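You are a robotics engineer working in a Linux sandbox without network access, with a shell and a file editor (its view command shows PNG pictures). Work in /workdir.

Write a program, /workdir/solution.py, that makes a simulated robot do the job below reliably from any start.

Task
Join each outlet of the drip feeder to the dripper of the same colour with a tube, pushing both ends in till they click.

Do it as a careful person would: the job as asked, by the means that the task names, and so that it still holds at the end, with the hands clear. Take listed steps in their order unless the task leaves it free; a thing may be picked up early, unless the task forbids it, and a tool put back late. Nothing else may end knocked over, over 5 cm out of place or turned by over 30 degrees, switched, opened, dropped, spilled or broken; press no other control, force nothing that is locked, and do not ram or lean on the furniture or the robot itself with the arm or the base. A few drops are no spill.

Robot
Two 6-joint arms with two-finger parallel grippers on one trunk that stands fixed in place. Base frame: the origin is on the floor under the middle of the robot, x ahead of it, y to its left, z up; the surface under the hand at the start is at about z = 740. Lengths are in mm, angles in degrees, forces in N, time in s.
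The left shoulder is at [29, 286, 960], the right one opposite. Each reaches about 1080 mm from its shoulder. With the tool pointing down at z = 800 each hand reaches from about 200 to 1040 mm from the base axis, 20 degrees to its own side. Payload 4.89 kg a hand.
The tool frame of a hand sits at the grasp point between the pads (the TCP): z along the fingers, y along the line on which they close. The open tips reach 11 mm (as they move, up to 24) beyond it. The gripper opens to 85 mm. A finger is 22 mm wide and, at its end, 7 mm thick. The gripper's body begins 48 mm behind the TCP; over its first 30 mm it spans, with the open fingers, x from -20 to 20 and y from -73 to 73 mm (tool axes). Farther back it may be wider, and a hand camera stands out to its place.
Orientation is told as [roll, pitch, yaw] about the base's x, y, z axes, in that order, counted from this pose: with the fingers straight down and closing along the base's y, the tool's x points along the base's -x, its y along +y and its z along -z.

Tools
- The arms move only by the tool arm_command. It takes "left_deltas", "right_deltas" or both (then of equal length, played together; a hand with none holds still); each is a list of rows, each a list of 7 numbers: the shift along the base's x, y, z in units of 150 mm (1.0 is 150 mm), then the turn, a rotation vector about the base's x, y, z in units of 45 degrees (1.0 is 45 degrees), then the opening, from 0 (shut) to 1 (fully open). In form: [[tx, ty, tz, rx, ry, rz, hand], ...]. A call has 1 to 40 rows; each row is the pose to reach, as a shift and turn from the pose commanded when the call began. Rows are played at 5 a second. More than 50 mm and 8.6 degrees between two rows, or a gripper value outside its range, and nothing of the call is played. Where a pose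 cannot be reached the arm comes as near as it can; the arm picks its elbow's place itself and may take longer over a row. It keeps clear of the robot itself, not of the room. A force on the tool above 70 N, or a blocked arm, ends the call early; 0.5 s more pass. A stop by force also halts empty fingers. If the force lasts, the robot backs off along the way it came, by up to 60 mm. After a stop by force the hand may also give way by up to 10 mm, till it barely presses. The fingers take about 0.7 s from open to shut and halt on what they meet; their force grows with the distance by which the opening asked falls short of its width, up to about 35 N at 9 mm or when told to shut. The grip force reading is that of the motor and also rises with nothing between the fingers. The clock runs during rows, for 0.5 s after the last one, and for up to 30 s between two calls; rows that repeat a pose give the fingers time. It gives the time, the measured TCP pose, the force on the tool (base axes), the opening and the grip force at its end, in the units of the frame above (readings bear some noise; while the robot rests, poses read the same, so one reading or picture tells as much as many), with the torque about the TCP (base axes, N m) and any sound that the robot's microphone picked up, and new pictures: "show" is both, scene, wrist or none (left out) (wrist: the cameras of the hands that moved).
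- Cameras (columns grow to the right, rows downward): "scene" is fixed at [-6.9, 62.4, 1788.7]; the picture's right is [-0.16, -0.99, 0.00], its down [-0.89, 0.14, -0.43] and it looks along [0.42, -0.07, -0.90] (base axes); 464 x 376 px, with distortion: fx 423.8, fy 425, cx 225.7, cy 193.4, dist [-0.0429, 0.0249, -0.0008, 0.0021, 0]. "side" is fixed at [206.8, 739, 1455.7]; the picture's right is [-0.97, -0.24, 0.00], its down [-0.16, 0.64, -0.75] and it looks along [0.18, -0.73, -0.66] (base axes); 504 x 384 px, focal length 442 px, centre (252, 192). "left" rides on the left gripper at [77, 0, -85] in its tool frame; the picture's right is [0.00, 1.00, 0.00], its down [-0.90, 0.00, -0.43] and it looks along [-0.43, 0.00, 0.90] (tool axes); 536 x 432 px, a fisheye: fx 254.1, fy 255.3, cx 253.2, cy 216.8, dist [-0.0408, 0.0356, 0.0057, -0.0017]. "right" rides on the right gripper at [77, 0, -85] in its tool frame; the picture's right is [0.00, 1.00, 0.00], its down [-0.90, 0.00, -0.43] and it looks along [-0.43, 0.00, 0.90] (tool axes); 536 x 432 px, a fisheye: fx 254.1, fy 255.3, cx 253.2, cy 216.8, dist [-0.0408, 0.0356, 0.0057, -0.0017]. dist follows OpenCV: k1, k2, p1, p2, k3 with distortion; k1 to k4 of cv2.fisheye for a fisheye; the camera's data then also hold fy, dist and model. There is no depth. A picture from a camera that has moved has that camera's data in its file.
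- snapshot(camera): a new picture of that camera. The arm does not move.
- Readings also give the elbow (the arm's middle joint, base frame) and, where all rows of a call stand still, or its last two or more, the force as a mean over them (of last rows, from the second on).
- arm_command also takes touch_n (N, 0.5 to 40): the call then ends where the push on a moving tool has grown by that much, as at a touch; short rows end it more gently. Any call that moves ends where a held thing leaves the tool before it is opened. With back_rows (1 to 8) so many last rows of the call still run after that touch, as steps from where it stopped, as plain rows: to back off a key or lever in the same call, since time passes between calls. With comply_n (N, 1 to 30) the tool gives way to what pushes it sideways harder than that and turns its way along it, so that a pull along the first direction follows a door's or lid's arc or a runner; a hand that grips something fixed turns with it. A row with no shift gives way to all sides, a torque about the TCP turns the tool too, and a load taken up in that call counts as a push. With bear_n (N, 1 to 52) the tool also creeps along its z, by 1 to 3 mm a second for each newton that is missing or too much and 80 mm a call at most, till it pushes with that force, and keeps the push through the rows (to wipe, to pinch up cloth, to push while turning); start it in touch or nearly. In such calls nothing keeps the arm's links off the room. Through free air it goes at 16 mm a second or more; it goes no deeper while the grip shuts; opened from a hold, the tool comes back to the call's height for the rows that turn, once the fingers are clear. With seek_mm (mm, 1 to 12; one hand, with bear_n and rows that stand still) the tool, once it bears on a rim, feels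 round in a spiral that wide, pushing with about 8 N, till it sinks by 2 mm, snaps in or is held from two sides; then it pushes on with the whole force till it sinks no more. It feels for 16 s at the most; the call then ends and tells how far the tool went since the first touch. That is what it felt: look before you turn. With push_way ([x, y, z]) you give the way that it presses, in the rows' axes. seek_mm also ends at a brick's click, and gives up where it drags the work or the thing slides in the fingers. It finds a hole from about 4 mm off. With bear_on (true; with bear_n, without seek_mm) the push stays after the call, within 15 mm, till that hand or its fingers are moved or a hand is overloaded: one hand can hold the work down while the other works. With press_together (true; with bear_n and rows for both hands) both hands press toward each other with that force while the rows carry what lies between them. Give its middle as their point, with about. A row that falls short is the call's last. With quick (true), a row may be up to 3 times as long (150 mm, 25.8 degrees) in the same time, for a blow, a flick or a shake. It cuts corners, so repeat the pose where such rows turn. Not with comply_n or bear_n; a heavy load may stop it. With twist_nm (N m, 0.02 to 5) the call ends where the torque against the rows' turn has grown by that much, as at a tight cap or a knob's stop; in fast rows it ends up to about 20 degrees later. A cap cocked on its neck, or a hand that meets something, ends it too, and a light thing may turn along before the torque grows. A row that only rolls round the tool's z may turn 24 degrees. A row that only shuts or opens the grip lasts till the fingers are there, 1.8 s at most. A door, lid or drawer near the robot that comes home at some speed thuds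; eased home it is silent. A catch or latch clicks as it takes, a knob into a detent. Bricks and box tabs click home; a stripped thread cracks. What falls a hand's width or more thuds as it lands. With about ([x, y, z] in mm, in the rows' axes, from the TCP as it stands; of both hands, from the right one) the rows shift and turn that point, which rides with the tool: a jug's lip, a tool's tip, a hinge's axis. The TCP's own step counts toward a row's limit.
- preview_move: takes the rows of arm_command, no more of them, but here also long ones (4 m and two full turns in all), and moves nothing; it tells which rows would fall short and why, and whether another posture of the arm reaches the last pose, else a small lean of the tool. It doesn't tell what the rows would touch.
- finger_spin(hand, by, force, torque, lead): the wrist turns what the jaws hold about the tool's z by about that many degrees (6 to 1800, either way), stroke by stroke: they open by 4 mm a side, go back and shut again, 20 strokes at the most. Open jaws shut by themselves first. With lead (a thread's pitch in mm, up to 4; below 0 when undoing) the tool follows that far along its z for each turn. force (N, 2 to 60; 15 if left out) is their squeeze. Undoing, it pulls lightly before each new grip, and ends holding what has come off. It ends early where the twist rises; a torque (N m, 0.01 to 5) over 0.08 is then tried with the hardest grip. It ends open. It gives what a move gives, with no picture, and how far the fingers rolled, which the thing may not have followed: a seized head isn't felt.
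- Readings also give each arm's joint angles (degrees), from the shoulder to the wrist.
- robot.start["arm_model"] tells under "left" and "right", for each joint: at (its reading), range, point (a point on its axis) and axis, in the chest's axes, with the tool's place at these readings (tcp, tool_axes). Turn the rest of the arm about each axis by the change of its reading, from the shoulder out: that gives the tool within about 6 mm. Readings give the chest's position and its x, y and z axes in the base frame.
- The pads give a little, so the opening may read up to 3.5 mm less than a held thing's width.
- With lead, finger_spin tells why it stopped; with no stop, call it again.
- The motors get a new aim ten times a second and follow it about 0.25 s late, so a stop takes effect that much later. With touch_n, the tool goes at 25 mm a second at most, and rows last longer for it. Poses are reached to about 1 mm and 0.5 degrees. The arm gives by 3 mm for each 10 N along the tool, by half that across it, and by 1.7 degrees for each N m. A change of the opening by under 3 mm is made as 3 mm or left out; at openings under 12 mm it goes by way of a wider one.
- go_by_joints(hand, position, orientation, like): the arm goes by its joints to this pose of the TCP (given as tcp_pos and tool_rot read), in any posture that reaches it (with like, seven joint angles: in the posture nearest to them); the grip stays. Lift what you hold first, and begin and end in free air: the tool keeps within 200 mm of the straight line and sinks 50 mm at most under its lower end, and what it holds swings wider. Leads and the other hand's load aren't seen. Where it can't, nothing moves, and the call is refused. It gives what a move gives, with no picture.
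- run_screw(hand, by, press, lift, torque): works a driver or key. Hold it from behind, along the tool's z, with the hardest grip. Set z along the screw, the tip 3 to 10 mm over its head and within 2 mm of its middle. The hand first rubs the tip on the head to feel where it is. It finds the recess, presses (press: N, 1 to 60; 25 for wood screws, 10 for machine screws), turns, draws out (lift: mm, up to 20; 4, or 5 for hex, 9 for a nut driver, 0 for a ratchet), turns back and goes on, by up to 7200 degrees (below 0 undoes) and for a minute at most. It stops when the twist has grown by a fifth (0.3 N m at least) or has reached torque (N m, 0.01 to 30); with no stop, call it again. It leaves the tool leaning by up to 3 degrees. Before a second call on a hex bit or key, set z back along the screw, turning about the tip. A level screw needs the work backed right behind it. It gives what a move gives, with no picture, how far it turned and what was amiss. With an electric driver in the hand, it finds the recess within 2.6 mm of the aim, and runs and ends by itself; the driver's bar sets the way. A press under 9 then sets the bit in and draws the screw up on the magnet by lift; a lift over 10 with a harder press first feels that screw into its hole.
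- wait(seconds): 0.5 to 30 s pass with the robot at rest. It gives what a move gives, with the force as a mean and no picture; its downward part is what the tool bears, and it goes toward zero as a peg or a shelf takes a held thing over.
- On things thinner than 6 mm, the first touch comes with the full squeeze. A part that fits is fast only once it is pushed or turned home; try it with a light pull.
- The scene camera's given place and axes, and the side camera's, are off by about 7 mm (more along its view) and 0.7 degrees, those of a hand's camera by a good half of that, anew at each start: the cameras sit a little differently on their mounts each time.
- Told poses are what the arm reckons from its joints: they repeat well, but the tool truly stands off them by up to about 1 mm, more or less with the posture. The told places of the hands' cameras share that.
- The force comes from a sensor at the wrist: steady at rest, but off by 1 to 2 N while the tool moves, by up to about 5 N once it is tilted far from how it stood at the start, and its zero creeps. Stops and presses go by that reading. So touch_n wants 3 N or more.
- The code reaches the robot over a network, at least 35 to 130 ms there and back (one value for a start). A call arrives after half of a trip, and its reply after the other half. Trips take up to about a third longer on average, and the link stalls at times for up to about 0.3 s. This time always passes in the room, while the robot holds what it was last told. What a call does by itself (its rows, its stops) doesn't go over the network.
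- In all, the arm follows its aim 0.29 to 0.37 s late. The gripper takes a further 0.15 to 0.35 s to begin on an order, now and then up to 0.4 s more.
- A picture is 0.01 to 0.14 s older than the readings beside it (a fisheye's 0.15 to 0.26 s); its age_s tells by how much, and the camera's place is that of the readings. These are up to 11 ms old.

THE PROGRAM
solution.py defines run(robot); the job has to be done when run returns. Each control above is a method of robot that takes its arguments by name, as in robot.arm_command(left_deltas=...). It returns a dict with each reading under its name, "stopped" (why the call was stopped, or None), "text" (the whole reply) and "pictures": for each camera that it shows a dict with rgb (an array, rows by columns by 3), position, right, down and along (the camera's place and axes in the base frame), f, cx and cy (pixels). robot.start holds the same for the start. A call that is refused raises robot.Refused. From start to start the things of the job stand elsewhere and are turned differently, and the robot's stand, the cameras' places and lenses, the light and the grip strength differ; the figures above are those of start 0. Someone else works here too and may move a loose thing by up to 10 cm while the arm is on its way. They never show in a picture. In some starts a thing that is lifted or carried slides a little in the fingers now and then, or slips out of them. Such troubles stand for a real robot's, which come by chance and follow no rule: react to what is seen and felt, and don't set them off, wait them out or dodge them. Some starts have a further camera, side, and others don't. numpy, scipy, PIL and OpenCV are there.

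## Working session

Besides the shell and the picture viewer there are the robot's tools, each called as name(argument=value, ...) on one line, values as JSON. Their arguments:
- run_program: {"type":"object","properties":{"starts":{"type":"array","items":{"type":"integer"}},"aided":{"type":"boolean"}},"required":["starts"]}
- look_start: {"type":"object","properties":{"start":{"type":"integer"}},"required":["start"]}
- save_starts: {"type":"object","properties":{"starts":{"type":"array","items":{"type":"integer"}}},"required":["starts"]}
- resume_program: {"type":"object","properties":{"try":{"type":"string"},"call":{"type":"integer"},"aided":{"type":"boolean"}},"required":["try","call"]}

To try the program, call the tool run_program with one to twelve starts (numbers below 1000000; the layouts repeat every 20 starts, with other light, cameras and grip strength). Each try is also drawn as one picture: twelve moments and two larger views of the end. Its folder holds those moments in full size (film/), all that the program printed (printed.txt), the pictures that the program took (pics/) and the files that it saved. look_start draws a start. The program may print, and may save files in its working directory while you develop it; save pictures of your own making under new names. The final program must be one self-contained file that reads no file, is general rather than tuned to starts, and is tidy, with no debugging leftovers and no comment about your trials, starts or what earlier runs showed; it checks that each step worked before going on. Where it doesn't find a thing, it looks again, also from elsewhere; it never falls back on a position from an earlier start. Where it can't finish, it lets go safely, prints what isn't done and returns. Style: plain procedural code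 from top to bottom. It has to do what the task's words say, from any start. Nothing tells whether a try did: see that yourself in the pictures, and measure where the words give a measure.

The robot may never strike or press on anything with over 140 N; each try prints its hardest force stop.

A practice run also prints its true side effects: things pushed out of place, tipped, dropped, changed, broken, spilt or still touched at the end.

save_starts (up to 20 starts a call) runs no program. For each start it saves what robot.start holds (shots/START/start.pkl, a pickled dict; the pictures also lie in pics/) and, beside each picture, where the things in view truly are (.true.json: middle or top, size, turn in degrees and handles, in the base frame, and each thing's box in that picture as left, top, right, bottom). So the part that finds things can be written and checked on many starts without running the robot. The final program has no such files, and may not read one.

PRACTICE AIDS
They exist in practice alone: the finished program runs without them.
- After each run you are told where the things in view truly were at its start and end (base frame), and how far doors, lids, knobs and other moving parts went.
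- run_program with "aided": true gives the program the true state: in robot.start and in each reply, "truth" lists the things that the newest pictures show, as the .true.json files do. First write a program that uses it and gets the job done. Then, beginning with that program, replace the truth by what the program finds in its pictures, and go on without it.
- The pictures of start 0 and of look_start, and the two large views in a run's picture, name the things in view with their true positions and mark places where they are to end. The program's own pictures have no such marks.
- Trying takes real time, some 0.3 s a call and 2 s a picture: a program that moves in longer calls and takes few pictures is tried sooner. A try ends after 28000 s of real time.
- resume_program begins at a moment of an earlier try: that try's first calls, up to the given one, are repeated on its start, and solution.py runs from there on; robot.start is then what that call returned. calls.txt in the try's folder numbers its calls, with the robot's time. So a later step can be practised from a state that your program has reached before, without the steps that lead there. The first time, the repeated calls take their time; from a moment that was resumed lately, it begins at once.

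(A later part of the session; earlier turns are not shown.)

```bash
cd /workdir && ls && wc -l src/*.py main.py && cat build.sh && cat src/a_core.py src/b_fixtures.py
```

```text
base.py
build.sh
cam.py
crop.py
dev.py
kin.py
main.py
mm.py
mont.py
pics
runs
shots
solution.py
src
start0
t1.py
t2.py
t3.py
t4.py
t5.py
t6.py
t7.py
t8.py
tr.py
u1.py
u10.py
u2.py
u3.py
u4.py
u5.py
u6.py
u7.py
u8.py
u9.py
v
w1.py
w2.py
w3.py
w4.py
w5.py
  139 src/a_core.py
  163 src/b_fixtures.py
  135 src/c_tubes.py
  177 src/d_motion.py
   97 src/e_survey.py
  303 src/f_job.py
   53 src/z_dev.py
   30 main.py
 1097 total
#!/bin/sh
cd /workdir && cat src/[a-z]_*.py main.py > solution.py && python3 -c "import ast;ast.parse(open('solution.py').read())" && wc -l solution.py
"""Join each outlet of the drip feeder to the dripper of the same colour with a tube.

Lengths are in mm and angles in degrees. A pose is (x, y, z, yaw, tilt, roll): the fingers
point `tilt` ahead of straight down, toward `yaw`. A frame is (x, y, z, yaw). The feeder's frame
has its origin at the foot of the front face, x into the feeder and y to the left.
"""
from types import SimpleNamespace

import cv2
import numpy as np
from numpy.lib.stride_tricks import sliding_window_view
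from scipy.optimize import least_squares, linear_sum_assignment
from scipy.spatial.transform import Rotation

X, Y, Z = np.eye(3)
HANDS = ("left", "right")
SIDE = {"left": 1, "right": -1}
OTHER = {"left": "right", "right": "left"}

TABLE = 745.0
FEEDER_SIZE = np.array([100.0, 250.0, 120.0])
OUTLETS = np.array([[0.0, y, 41.0] for y in range(-100, 101, 40)])
OUTLET_RADII = (4.0, 15.0)
DRIPPER_RADII = (4.0, 11.0)
DRIPPER_HEIGHT = 80.5
# A plug is measured from its shoulder: the barb lies ahead of it, the grip and collar behind.
BARB, GRIP, COLLAR = 12.0, 22.0, 8.0
GRIP_RADIUS, COLLAR_RADIUS = 6.5, 3.75


# ---------------------------------------------------------------- geometry

def turn(axis, degrees):
    return cv2.Rodrigues(np.radians(degrees) * np.asarray(axis, float))[0]


def rotation_vector(matrix):
    return Rotation.from_matrix(matrix).as_rotvec()


def unit(v):
    return v / (np.linalg.norm(v, axis=-1, keepdims=True) + 1e-12)


def distance(a, b):
    return np.linalg.norm(np.asarray(a) - np.asarray(b), axis=-1)


def wrapped(degrees):
    return (degrees + 180) % 360 - 180


def heading(yaw, pitch=0.0):
    return turn(Z, yaw) @ turn(Y, -pitch) @ X


def to_base(frame, points):
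    return np.asarray(points, float) @ turn(Z, frame[3]).T + frame[:3]


def to_frame(frame, points):
    return (np.asarray(points, float) - frame[:3]) @ turn(Z, frame[3])


def tool_axes(pose):
    return turn(Z, pose[3]) @ turn(X, pose[5]) @ turn(Y, 180 - pose[4])


def pose_with(tool_point, place, angles):
    """The pose with these angles that brings a point of the tool to this place."""
    pose = np.r_[place, angles].astype(float)
    pose[:3] -= tool_axes(pose) @ tool_point
    return pose


def shifted(pose, shift):
    return pose + np.r_[shift, 0, 0, 0]


def grid(*ranges):
    return np.stack(np.meshgrid(*ranges, indexing="ij"), -1)


# ---------------------------------------------------------------- cameras

def make_view(picture, hand, offset, gains):
    """A hand camera's picture, white-balanced and with its mounting offset taken out."""
    axes = np.array([picture["right"], picture["down"], picture["along"]], float)
    view = SimpleNamespace(hand=hand, lens=picture, told=(np.array(picture["position"], float), axes))
    view.rgb = (picture["rgb"] * gains).astype(np.float32)
    return mounted(view, offset)


def mounted(view, offset):
    place, axes = view.told
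    view.place = place + offset[:3] @ axes
    view.axes = turn(offset[3:], 1.0).T @ axes
    return view


def lens_curve(lens, angle):
    return angle * np.polyval([*lens["dist"][3::-1], 1.0], angle * angle)


def project(view, points):
    lens = view.lens
    q = (np.asarray(points, float) - view.place) @ view.axes.T
    off_axis = np.hypot(q[..., 0], q[..., 1]) + 1e-9
    scale = lens_curve(lens, np.arctan2(off_axis, q[..., 2])) / off_axis
    return q[..., :2] * scale[..., None] * [lens["f"], lens["fy"]] + [lens["cx"], lens["cy"]]


def rays(view, pixels):
    lens = view.lens
    xy = (np.asarray(pixels, float) - [lens["cx"], lens["cy"]]) / [lens["f"], lens["fy"]]
    table = np.linspace(0, 1.5, 300)
    angle = np.interp(np.linalg.norm(xy, axis=-1), lens_curve(lens, table), table)[..., None]
    return np.concatenate([unit(xy) * np.sin(angle), np.cos(angle)], -1) @ view.axes


def at_height(view, pixels, z):
    way = rays(view, pixels)
    return view.place + way * (z - view.place[2]) / np.minimum(way[..., 2:], -1e-3)


def in_sight(view, points):
    """Which points show in the part of the picture that the hand's own fingers leave free."""
    q = unit((np.asarray(points, float) - view.place) @ view.axes.T)
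    pixels = project(view, points)
    inside = np.all((pixels > 2) & (pixels < np.array(view.rgb.shape[1::-1]) - 3), -1)
    return inside & (q[..., 2] > 0.55) & (q[..., 1] < 0.06 + 0.8 * q[..., 0] ** 2)


def sample(view, image, points):
    """What an image of this view holds at a grid of points in space."""
    pixels = project(view, points).astype(np.float32)
    return cv2.remap(image, pixels, None, cv2.INTER_LINEAR)


# ---------------------------------------------------------------- seeing the feeder and the drippers

def white_gains(view, points):
    """Gains that turn the commonest light colour at these points, the mat's, into a grey of value 1."""
    colours = sample(view, cv2.blur(view.lens["rgb"], (3, 3)), points)[in_sight(view, points)] + 1.0
    colours = colours[colours.sum(1) > 0.6 * np.median(colours.sum(1))]
    colours = colours[::len(colours) // 800 + 1]
    tints = np.log(colours[:, ::2] / colours[:, 1:2])
    alike = distance(tints[:, None], tints) < 0.025
    return 1 / np.median(colours[alike[alike.sum(1).argmax()]], 0)


def greens(view):
    """How green each pixel is, and how far that green leans to blue (plugs 0.65, feeder 0.4)."""
    red, green, _ = cv2.split(view.rgb)
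    soft_red, soft_green, soft_blue = cv2.split(cv2.GaussianBlur(view.rgb, (0, 0), 1.2))
    return (green - red) / (green + red + 0.05), (soft_blue - soft_red) / np.maximum(soft_green - soft_red, 0.01)


def outlines(mask):
    return cv2.findContours(mask, cv2.RETR_EXTERNAL, cv2.CHAIN_APPROX_NONE)[0]


def find_feeder(views, table):
    """The feeder's rough frame: its footprint is where both its foot and its top look green."""
    floor = grid(np.arange(200, 1000, 2.0), np.arange(-600, 600, 2.0), [table])[:, :, 0]
    footprint = np.zeros(floor.shape[:2], np.uint8)
    for view in views:
        amount, blueness = greens(view)
        mask = ((amount > 0.05) & (blueness > -0.1) & (blueness < 0.62) & (view.rgb[..., 1] > 0.1)).astype(np.uint8)
        mask = cv2.morphologyEx(mask, cv2.MORPH_OPEN, np.ones((3, 3), np.uint8))
        for outline in outlines(mask):
            if cv2.contourArea(outline) > 800:
                cv2.fillConvexPoly(mask, cv2.convexHull(outline), 2)
        footprint |= (sample(view, mask, floor) == 2) & (sample(view, mask, floor + FEEDER_SIZE[2] * Z) == 2)
    if not footprint.any():
        return None
    columns, rows = max(outlines(footprint), key=cv2.contourArea)[:, 0].T
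    middle, size, angle = cv2.minAreaRect(floor[rows, columns, :2].astype(np.float32))
    if size[0] > size[1]:
        size, angle = size[::-1], angle + 90
    if np.abs(size - FEEDER_SIZE[:2]).max() > 50:
        return None
    yaw = (angle + 90) % 180 - 90
    return np.r_[np.r_[middle, table] - heading(yaw) * FEEDER_SIZE[0] / 2, yaw]


def patch(middle, across, along, reach, step):
    ticks = np.arange(-reach, reach + step / 2, step)
    return middle + grid(ticks, ticks) @ np.array([across, along])


def circle_votes(image, radii, step):
    """For each pixel, how well the edges around it follow circles of these radii."""
    gx, gy = (cv2.Sobel(image, cv2.CV_32F, *order) / (8 * step) for order in ((1, 0), (0, 1)))
    xx, yy, xy = (gx * gx).sum(-1), (gy * gy).sum(-1), (gx * gy).sum(-1)
    strength = (xx + yy + 1e-3) ** 0.6
    half = int(max(radii) / step) + 4
    y, x = np.mgrid[-half:half + 1, -half:half + 1] * step
    angle = np.arctan2(y, x)
    rings = [np.exp(-0.5 * ((np.hypot(x, y) - radius) / max(step, 0.45)) ** 2) for radius in radii]
    weight = sum(ring / ring.sum() for ring in rings)
    return (cv2.filter2D((xx - yy) / strength, -1, weight * np.cos(2 * angle))
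            + cv2.filter2D(2 * xy / strength, -1, weight * np.sin(2 * angle)))


def find_socket(view, guess, across, along, radii, reach):
    """The middle of a socket near a guess in the plane of its face, and how clearly it shows."""
    step, rim = 0.4, int((max(radii) + 2) / 0.4)
    points = patch(guess, across, along, reach + rim * step, step)
    votes = circle_votes(sample(view, view.rgb, points), radii, step)[rim:-rim, rim:-rim]
    top = votes.max()
    peak = np.argwhere(votes == top)[0]
    near = distance(grid(*map(np.arange, votes.shape)), peak) < 4
    weight = np.maximum(votes - 0.8 * top, 1e-9) * near
    return np.average(points[rim:-rim, rim:-rim].reshape(-1, 3), 0, weight.ravel()), top


def find_drippers(view, frame, side):
    """The three drippers on one side of the feeder, from the inner one outward."""
    points = to_base(frame, grid(np.arange(-120, 200.0), side * np.arange(130, 560.0), [DRIPPER_HEIGHT])[:, :, 0])
    image = sample(view, view.rgb, points)
    radius = np.hypot(*np.mgrid[-9:10, -9:10])
    ring = ((radius > 5.2) & (radius < 9.2)).astype(np.float32)
    colour = cv2.filter2D(image, -1, ring / ring.sum())
    spread = np.sqrt(np.abs(cv2.filter2D(image ** 2, -1, ring / ring.sum()) - colour ** 2).sum(-1))
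    score = circle_votes(image, DRIPPER_RADII, 1.0) * np.minimum(colour.max(-1), 1) / (spread + 0.15)
    score *= in_sight(view, points)
    found = []
    for _ in range(8):
        best = np.unravel_index(score.argmax(), score.shape)
        found.append((points[best], score[best]))
        score[distance(points, points[best]) < 22] = 0
    rows = [(sa * sb * sc, [a, b, c]) for a, sa in found for b, sb in found for c, sc in found
            if distance(a + c, 2 * b) < 12 and 70 < distance(a, b) < 90
            and distance(a, frame[:3]) < distance(c, frame[:3])]
    return np.array(max(rows, key=lambda row: row[0])[1]) if rows else None


def find_wall(view, frame):
    """The y of the table's right edge, where its wood ends at the wall."""
    points = frame[:3] + grid(np.arange(-60, 160, 5.0), np.arange(-480, -760, -2.0), [0])[:, :, 0]
    red, _, blue = np.median(sample(view, view.rgb, points), 0).T
    warmth = (red - blue) / (red + blue + 0.05)
    return points[0, (warmth[:-8] - warmth[8:]).argmax() + 1, 1]


def socket_colour(view, middle, across, along):
    """The colour of the ring round a socket's hole, with its brightness taken out."""
    angles = np.linspace(0, 2 * np.pi, 24, endpoint=False)[:, None]
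    points = middle + 7.5 * (np.cos(angles) * across + np.sin(angles) * along)
    colour = np.median(sample(view, view.rgb, points[None])[0], 0)
    return colour / colour.sum()


def find_outlet_row(view, frame):
    """The six outlets in the plane of the feeder's face, for a frame that is only roughly known."""
    points = to_base(frame, grid([0], np.arange(-170, 171.0), np.arange(-10, 95.0))[0])
    votes = circle_votes(sample(view, view.rgb, points), OUTLET_RADII, 1.0)
    votes = cv2.GaussianBlur(cv2.dilate(np.sqrt(np.maximum(votes, 0)), np.ones((9, 11))), (0, 0), 2)
    total = sum(votes[k * 40 + 35:k * 40 + 106] for k in range(6))
    row, column = np.unravel_index(total.argmax(), total.shape)
    return points[row + 35 + 40 * np.arange(6), column]


def sightings_of(view, frame, sockets, reach):
    """(view, number, pixel) for each socket seen well; 0 to 5 are outlets, the others drippers."""
    found = []
    for number, guess in sockets.items():
        across, along, radii = (heading(frame[3] + 90), Z, OUTLET_RADII) if number < 6 else (X, Y, DRIPPER_RADII)
        facing = abs(unit(guess - view.place) @ np.cross(across, along))
        if facing > 0.45 and distance(guess, view.place) < 520 * facing and in_sight(view, guess):
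            middle, clarity = find_socket(view, guess, across, along, radii, reach)
            if clarity > 0.05 and distance(middle, guess) < reach - 0.5:
                found.append((view, number, project(view, middle)))
    return found


def socket_places(frame, drippers):
    return dict(enumerate(np.vstack([to_base(frame, OUTLETS), drippers])))


def adjust_survey(views, sightings, frame, drippers):
    """Fit both cameras' mounting offsets, the feeder's frame and the drippers to the sightings."""
    def unpack(x):
        offsets = dict(zip(HANDS, x[:12].reshape(2, 6)))
        for view in views:
            mounted(view, offsets[view.hand])
        return offsets, x[12:16], x[16:].reshape(6, 3)

    def errors(x):
        _, new_frame, new_drippers = unpack(x)
        places = socket_places(new_frame, new_drippers)
        misses = [project(view, places[number]) - pixel for view, number, pixel in sightings]
        heights = new_drippers[:, 2] - new_frame[2] - DRIPPER_HEIGHT
        return np.r_[np.ravel(misses), x[:12] * np.tile([0.1] * 3 + [1.0] * 3, 2), HW * heights, (x - first)[12:] / 200]

    first = np.r_[np.zeros(12), frame, drippers.ravel()]
    fit = least_squares(errors, first, loss="soft_l1", f_scale=0.7, max_nfev=30)
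    return *unpack(fit.x), np.median(np.abs(errors(fit.x)[:2 * len(sightings)]))


HW = 1.0
```

```bash
cd /workdir && cat src/c_tubes.py src/d_motion.py
```

```text
# ---------------------------------------------------------------- seeing plugs and tubes
# A plug is (x, y, z, yaw, pitch): the middle of its shoulder and the way its barb points.

def plug_point(plug, along):
    return plug[:3] + along * heading(*plug[3:])


def plug_share(view):
    """How much of each pixel a plug fills, from 0 to about 1."""
    amount, blueness = greens(view)
    tint = np.clip(2.2 - np.abs(blueness - 0.68) / 0.1, 0, 1)
    return np.clip(2 * amount / (1 + np.abs(amount)) / 0.48, 0, 1.2) * tint * (view.rgb[..., 1] > 0.2)


def held_share(view):
    """The same for a plug between the fingers, which mirrors its surroundings and so looks paler."""
    red, green, blue = cv2.split(cv2.GaussianBlur(view.rgb, (0, 0), 0.6))
    return np.clip(np.minimum((green - red) / (green + red + 0.05) / 0.18, (green - blue) / (green + blue + 0.05) / 0.05), 0, 1)


def silhouette(eye, ways, plug, blur):
    """How much a plug's grip and collar cover of these rays from an eye."""
    axis, to_plug = heading(*plug[3:]), plug[:3] - eye
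    cosine, normal = ways @ axis, np.cross(ways, axis)
    sine = np.linalg.norm(normal, axis=1) + 1e-6
    aside = np.abs(normal @ to_plug) / sine
    along = (cosine * (ways @ to_plug) - axis @ to_plug) / sine
    depth = -np.inf
    for radius, back in ((GRIP_RADIUS, GRIP), (COLLAR_RADIUS, GRIP + COLLAR)):
        bulge = np.sqrt(np.maximum(radius ** 2 - aside ** 2, 0)) * np.abs(cosine)
        depth = np.maximum(depth, np.minimum(radius - aside, bulge + np.minimum(-along, along + back * sine)))
    return 0.5 + 0.5 * np.tanh(depth / blur)


def fit_plug(views, guess, leeway, share_of=plug_share):
    """Fit a plug to its green outline in these views; gives the plug and how much of it matches."""
    seen = []
    for view in views:
        middle = plug_point(guess, -14)
        pixel_size = distance(middle, view.place) / view.lens["f"]
        ticks = np.arange(-int(26 / pixel_size), int(26 / pixel_size) + 1)
        pixels = (grid(ticks, ticks).reshape(-1, 2) + project(view, middle)).round().astype(int)
        pixels = pixels[np.all((pixels >= 0) & (pixels < view.rgb.shape[1::-1]), 1)]
        pixels = pixels[silhouette(view.place, rays(view, pixels), guess, 4.0) > 0.02]
        share = share_of(view)[pixels[:, 1], pixels[:, 0]]
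        if (share > 0.5).sum() < 10:
            return guess, 0.0
        share = np.clip((share / np.median(share[share > 0.5]) - 0.15) / 0.7, 0, 1)
        lit = (view.rgb[pixels[:, 1], pixels[:, 0], 1] > 0.3) | (share > 0.5)
        seen.append((view.place, rays(view, pixels), share, np.where(lit, 1, 0.3), pixel_size))

    def errors(plug, softness):
        misses = [(silhouette(eye, ways, plug, softness * size) - share) * weight for eye, ways, share, weight, size in seen]
        return np.concatenate(misses + [(plug - guess) / leeway])

    plug = guess
    for softness in (3.0, 0.8):
        plug = least_squares(errors, plug, args=(softness,), x_scale=[1, 1, 1, 4, 4], max_nfev=15).x
    matches = []
    for eye, ways, share, _, size in seen:
        cover = silhouette(eye, ways, plug, 0.8 * size)
        matches.append(np.minimum(cover, share).sum() / np.maximum(cover, share).sum())
    return plug, min(matches)


def mat_maps(views, points, seated):
    """Plug green and tube black at a grid of points, each taken from the nearest view that shows it."""
    green, black = np.zeros((2, *points.shape[:2]), np.float32)
    nearest = np.full(points.shape[:2], np.inf)
    for view in views:
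        share = plug_share(view)
        for plug in seated:
            ends = project(view, [plug_point(plug, 0), plug_point(plug, -GRIP - COLLAR)]).astype(int).tolist()
            cv2.line(share, *ends, 0, int(21 * view.lens["f"] / distance(plug[:3], view.place)) + 1)
        reach = np.where(in_sight(view, points), distance(points, view.place), np.inf)
        better = reach < nearest
        nearest[better] = reach[better]
        light = sample(view, view.rgb.max(-1), points)
        around = cv2.morphologyEx(light, cv2.MORPH_CLOSE, np.ones((11, 11), np.uint8))
        green[better] = sample(view, share, points)[better]
        black[better] = ((around - light) / (around + 0.05))[better]
    return np.minimum(green, 1), black


def spot_plugs(green, black, points):
    """The plugs in maps of the mat, found by laying a plug's shape on them at every yaw."""
    spacing = distance(points[0, 0], points[0, 1])
    half, yaws = int(44 / spacing), np.arange(-180, 180, 7.5)
    ticks = np.arange(-half, half + 1) * spacing
    along, aside = np.moveaxis([grid(ticks, ticks).reshape(-1, 2) @ turn(Z, yaw)[:2, :2] for yaw in yaws], -1, 0)
    outside = np.minimum(np.maximum(np.abs(aside) - GRIP_RADIUS, np.abs(along) - GRIP / 2),
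                         np.maximum(np.abs(aside) - COLLAR_RADIUS, np.abs(along + GRIP / 2) - COLLAR))
    body = np.clip(0.5 - outside / spacing, 0, 1)
    shapes = (body - 0.6 * (1 - body) * (outside < 5)) / body.sum(1, keepdims=True)
    tails = (np.abs(aside) < 3) * np.sign(-along) * (np.abs(np.abs(along) - 35) < 8)
    likely = cv2.blur(green, (5, 5)) > 0.5
    near_green, near_black = (sliding_window_view(np.pad(image, half), (len(ticks),) * 2)[likely].reshape(-1, len(ticks) ** 2)
                              for image in (green, black))
    scores = near_green @ shapes.T + 0.3 * near_black @ (tails / np.abs(tails).sum(1, keepdims=True)).T
    places, plugs = points[likely], []
    while scores.max(initial=0) > 0.36:
        place, which = np.unravel_index(scores.argmax(), scores.shape)
        plugs.append(np.r_[places[place] + GRIP / 2 * heading(yaws[which]), yaws[which], 0])
        offset = (places - plug_point(plugs[-1], -14)) @ turn(Z, yaws[which])
        scores[(np.abs(offset[:, 0]) < 21) & (np.abs(offset[:, 1]) < 11)] = 0
    return plugs


TUBE_LENGTH = (400, 480)


def follow_tube(black, points, plug, others):
    """Follow the tube from a plug's tail; for each other plug, how well a whole tube leads there."""
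    spacing, stride = distance(points[0, 0], points[0, 1]), 6.0
    bends = np.radians(np.arange(-24, 25, 6))
    tails = np.array([plug_point(other, -GRIP - COLLAR)[:2] for other in others])
    noses = np.radians([other[3] for other in others])
    places, yaws = plug_point(plug, -GRIP - COLLAR)[None, :2], np.radians([plug[3] + 180])
    totals, fits = np.zeros(1), np.zeros(len(others))
    for count in range(1, int(TUBE_LENGTH[1] / stride)):
        yaws = (yaws[:, None] + bends).ravel()
        places = np.repeat(places, len(bends), 0) + stride * np.c_[np.cos(yaws), np.sin(yaws)]
        cells = ((places - points[0, 0, :2]) / spacing)[None, :, ::-1].astype(np.float32)
        darkness = np.minimum(cv2.remap(black, cells, None, cv2.INTER_LINEAR)[0] / 0.6, 1)
        totals = (totals[:, None] - 3 * bends ** 2).ravel() + darkness
        order = np.argsort(-totals)
        kinds = np.c_[places // 3, np.degrees(yaws) % 360 // 12][order] @ [1e6, 1e3, 1]
        keep = order[np.sort(np.unique(kinds, return_index=True)[1])[:150]]
        places, yaws, totals = places[keep], yaws[keep], totals[keep]
        if count * stride > TUBE_LENGTH[0]:
            arrived = (distance(places[:, None], tails) < 7) & (np.cos(yaws[:, None] - noses) > 0.7)
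            fits = np.maximum(fits, (arrived * totals[:, None]).max(0) / count)
    return fits


# ---------------------------------------------------------------- the arms and the room they need

JOINTS = [0, 1, 3, 4, 5, 6]
OPEN, SHUT = 0.3, 0.0


def arm_at(job, hand, angles):
    """The tool's place and axes, and a point and the axis of each joint, at these joint angles."""
    model = job.model[hand]
    spin, shift, points, axes = np.eye(3), job.chest, [], []
    for joint, angle in zip(JOINTS, angles):
        point, axis = np.array(model["point"][joint]), unit(np.array(model["axis"][joint]))
        points.append(spin @ point + shift)
        axes.append(spin @ axis)
        spin = spin @ turn(axis, angle - model["at"][joint])
        shift = points[-1] - spin @ point
    return spin @ model["tcp"] + shift, spin @ np.transpose(model["tool_axes"]), np.array(points), np.array(axes)


def joints_for(job, hand, pose, angles):
    """The joint angles near these that reach a pose, or None where it is out of reach."""
    goal = tool_axes(pose)
    limits = np.array(job.model[hand]["range"])[JOINTS]
    for _ in range(25):
        place, spin, points, axes = arm_at(job, hand, angles)
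        error = np.r_[(pose[:3] - place) / 300, cv2.Rodrigues(goal @ spin.T)[0].ravel()]
        if np.linalg.norm(error) < 3e-3:
            return angles if np.all((angles > limits[:, 0] + 2) & (angles < limits[:, 1] - 2)) else None
        slopes = np.vstack([np.cross(axes, place - points).T / 300, axes.T])
        change = slopes.T @ np.linalg.solve(slopes @ slopes.T + 1e-4 * np.eye(6), error)
        angles = angles + np.degrees(change * min(1, 0.3 / np.abs(change).max()))
    return None


def balls_along(corners, radius, count):
    """Balls (x, y, z, radius) strung along a line through these corners."""
    line = np.vstack([np.linspace(a, b, count) for a, b in zip(corners, corners[1:])])
    return np.c_[line, np.full(len(line), radius)]


def hand_balls():
    """The hand, opened for a plug, in tool axes."""
    edge = np.array([[11, 19, 24], [11, 19, 12], [11, 24, 6], [11, 24, -13], [15, 42, -20], [19, 65, -70], [19, 40, -92]])
    parts = [balls_along(edge * [x, y, 1], 0, 5) for x in (-1, 0, 1) for y in (-1, 1)]
    parts += [balls_along([[-11, -19, 24], [-11, 19, 24], [11, 19, 24], [11, -19, 24], [-11, -19, 24]], 0, 5),
              balls_along([[0, 0, -30], [0, 0, -80]], 19, 5),
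              balls_along([[0, 0, -118], [0, 0, -242]], 42, 6),
              balls_along([[30, 0, -105], [80, 0, -98]], 22, 3),
              balls_along([[-40, -10, -112], [-40, -10, -92], [-40, 10, -92], [-40, 10, -112]], 16, 2)]
    return np.vstack(parts)


HAND_BALLS = hand_balls()
BULK = HAND_BALLS[:, 3] > 0


def link_balls(job, hand, angles):
    points = arm_at(job, hand, angles)[2]
    return np.vstack([balls_along([points[2], points[2] + 1.2 * (points[1] - points[0])], 62, 3),
                      balls_along([points[2], points[3]], 48, 9),
                      balls_along([points[3] + 20 * unit(points[3] - points[4]), points[4], points[5]], 46, 4)])


def balls_at(pose):
    return np.c_[HAND_BALLS[:, :3] @ tool_axes(pose).T + pose[:3], HAND_BALLS[:, 3]]


def gap_to_boxes(balls, boxes):
    """The least gap between balls and boxes, each given as (frame, low corner, high corner)."""
    gap = np.inf
    for frame, low, high in boxes:
        points = to_frame(frame, balls[:, :3])
        beyond = np.maximum(low - points, points - high)
        gap = min(gap, (np.linalg.norm(np.maximum(beyond, 0), axis=1) + np.minimum(beyond.max(1), 0) - balls[:, 3]).min())
    return gap


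def planter_frame(job, hand):
    inner, middle, outer = job.drippers[:3] if hand == "left" else job.drippers[3:]
    across = (outer - inner) * SIDE[hand]
    return np.r_[middle[:2], job.feeder[2], np.degrees(np.arctan2(-across[0], across[1]))]


def fixture_boxes(job):
    """The feeder with its cap, and each planter with its plants and drippers."""
    boxes = [(job.feeder, [0, -125, 0], [100, 125, 120]), (job.feeder, [38, -107, 0], [82, -63, 136])]
    for hand in HANDS:
        frame = planter_frame(job, hand)
        boxes += [(frame, [-27, -124, 0], [77, 124, 56]), (frame, [24, -105, 0], [68, 105, 76]),
                  (frame, [-11, -91, 0], [11, 91, 66])]
    return boxes


def room_for(job, hand, stops, boxes=()):
    """How much room the arm has to spare on a way through these poses; below 0 it must not go."""
    angles, other = job.joints[hand], OTHER[hand]
    others = np.vstack([link_balls(job, other, job.joints[other]), balls_at(job.pose[other])[BULK]])
    fixtures = fixture_boxes(job) + list(boxes)
    bounds = [(job.room, [-330, -2000, -500], [2000, 2000, 0]), (np.zeros(4), [-2000, -2000, 0], [2000, job.wall, 2000])]
    room = np.inf
    for pose in steps(job.pose[hand], stops, 60, 12):
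        angles = joints_for(job, hand, pose, angles)
        if angles is None:
            return -100.0
        tool, links = balls_at(pose), link_balls(job, hand, angles)
        bulk = np.vstack([links, tool[BULK]])
        between = distance(bulk[:, None, :3], others[:, :3]) - bulk[:, 3:] - others[:, 3]
        room = min(room, gap_to_boxes(tool, fixtures), gap_to_boxes(bulk, bounds),
                   gap_to_boxes(links, fixtures) - 10, between.min() - 20)
    return room


# ---------------------------------------------------------------- moving

def take_in(job, reply):
    job.reply = reply
    for hand in HANDS:
        spin = Rotation.from_euler("xyz", reply[hand + "_tool_rot"], degrees=True)
        yaw, roll, pitch = spin.as_euler("ZXY", degrees=True)
        before = job.pose[hand][3] if hand in job.pose else 0.0
        job.pose[hand] = np.r_[reply[hand + "_tcp_pos"], before + wrapped(yaw - before), -pitch, roll]
        job.joints[hand] = np.array(reply[hand + "_joint angles"])[JOINTS]
    return reply


def steps(start, stops, stride, swing=7.0):
    poses = []
    for stop in stops:
        count = max(distance(start[:3], stop[:3]) / stride, distance(start[3:], stop[3:]) / swing)
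        poses += list(np.linspace(start, stop, int(count) + 2)[1:])
        start = stop
    return poses


def row_to(job, hand, pose):
    now = job.pose[hand]
    spin = np.degrees(rotation_vector(tool_axes(pose) @ tool_axes(now).T))
    return [float(value) for value in (*(pose - now)[:3] / 150, *spin / 45, job.grip[hand])]


def move(job, ways, stride=45, **options):
    """Take each hand through its list of poses; raise RuntimeError where the move is stopped."""
    poses = {hand: steps(job.pose[hand], stops, stride) for hand, stops in ways.items()}
    count = max(map(len, poses.values()))
    for part in np.array_split(np.arange(count), -(-count // 24)):
        rows = {hand + "_deltas": [row_to(job, hand, way[min(k, len(way) - 1)]) for k in part]
                for hand, way in poses.items()}
        reply = take_in(job, job.robot.arm_command(**rows, **options))
        if reply["stopped"]:
            raise RuntimeError(f"a move was stopped: {reply['stopped']}")
    return reply


def set_grip(job, hand, opening):
    job.grip[hand] = opening
    return move(job, {hand: [job.pose[hand]]})


def look(job, hand):
    """A picture from a hand's camera, taken once the arm has come to rest."""
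    take_in(job, job.robot.wait(seconds=0.5))
    return make_view(job.robot.snapshot(camera=hand)["pictures"][hand], hand, job.offsets[hand], job.gains[hand])


def in_frame(frame, pose):
    """A pose given in a frame, as a pose in the base frame."""
    return np.r_[to_base(frame, pose[:3]), frame[3] + pose[3], pose[4:]]


def new_job(robot):
    start = robot.start
    job = SimpleNamespace(robot=robot, model=start["arm_model"], chest=np.array(start["chest position"]), pose={}, joints={},
                          grip={hand: OPEN for hand in HANDS}, offsets={hand: np.zeros(6) for hand in HANDS}, gains={})
    take_in(job, start)
    return job
```

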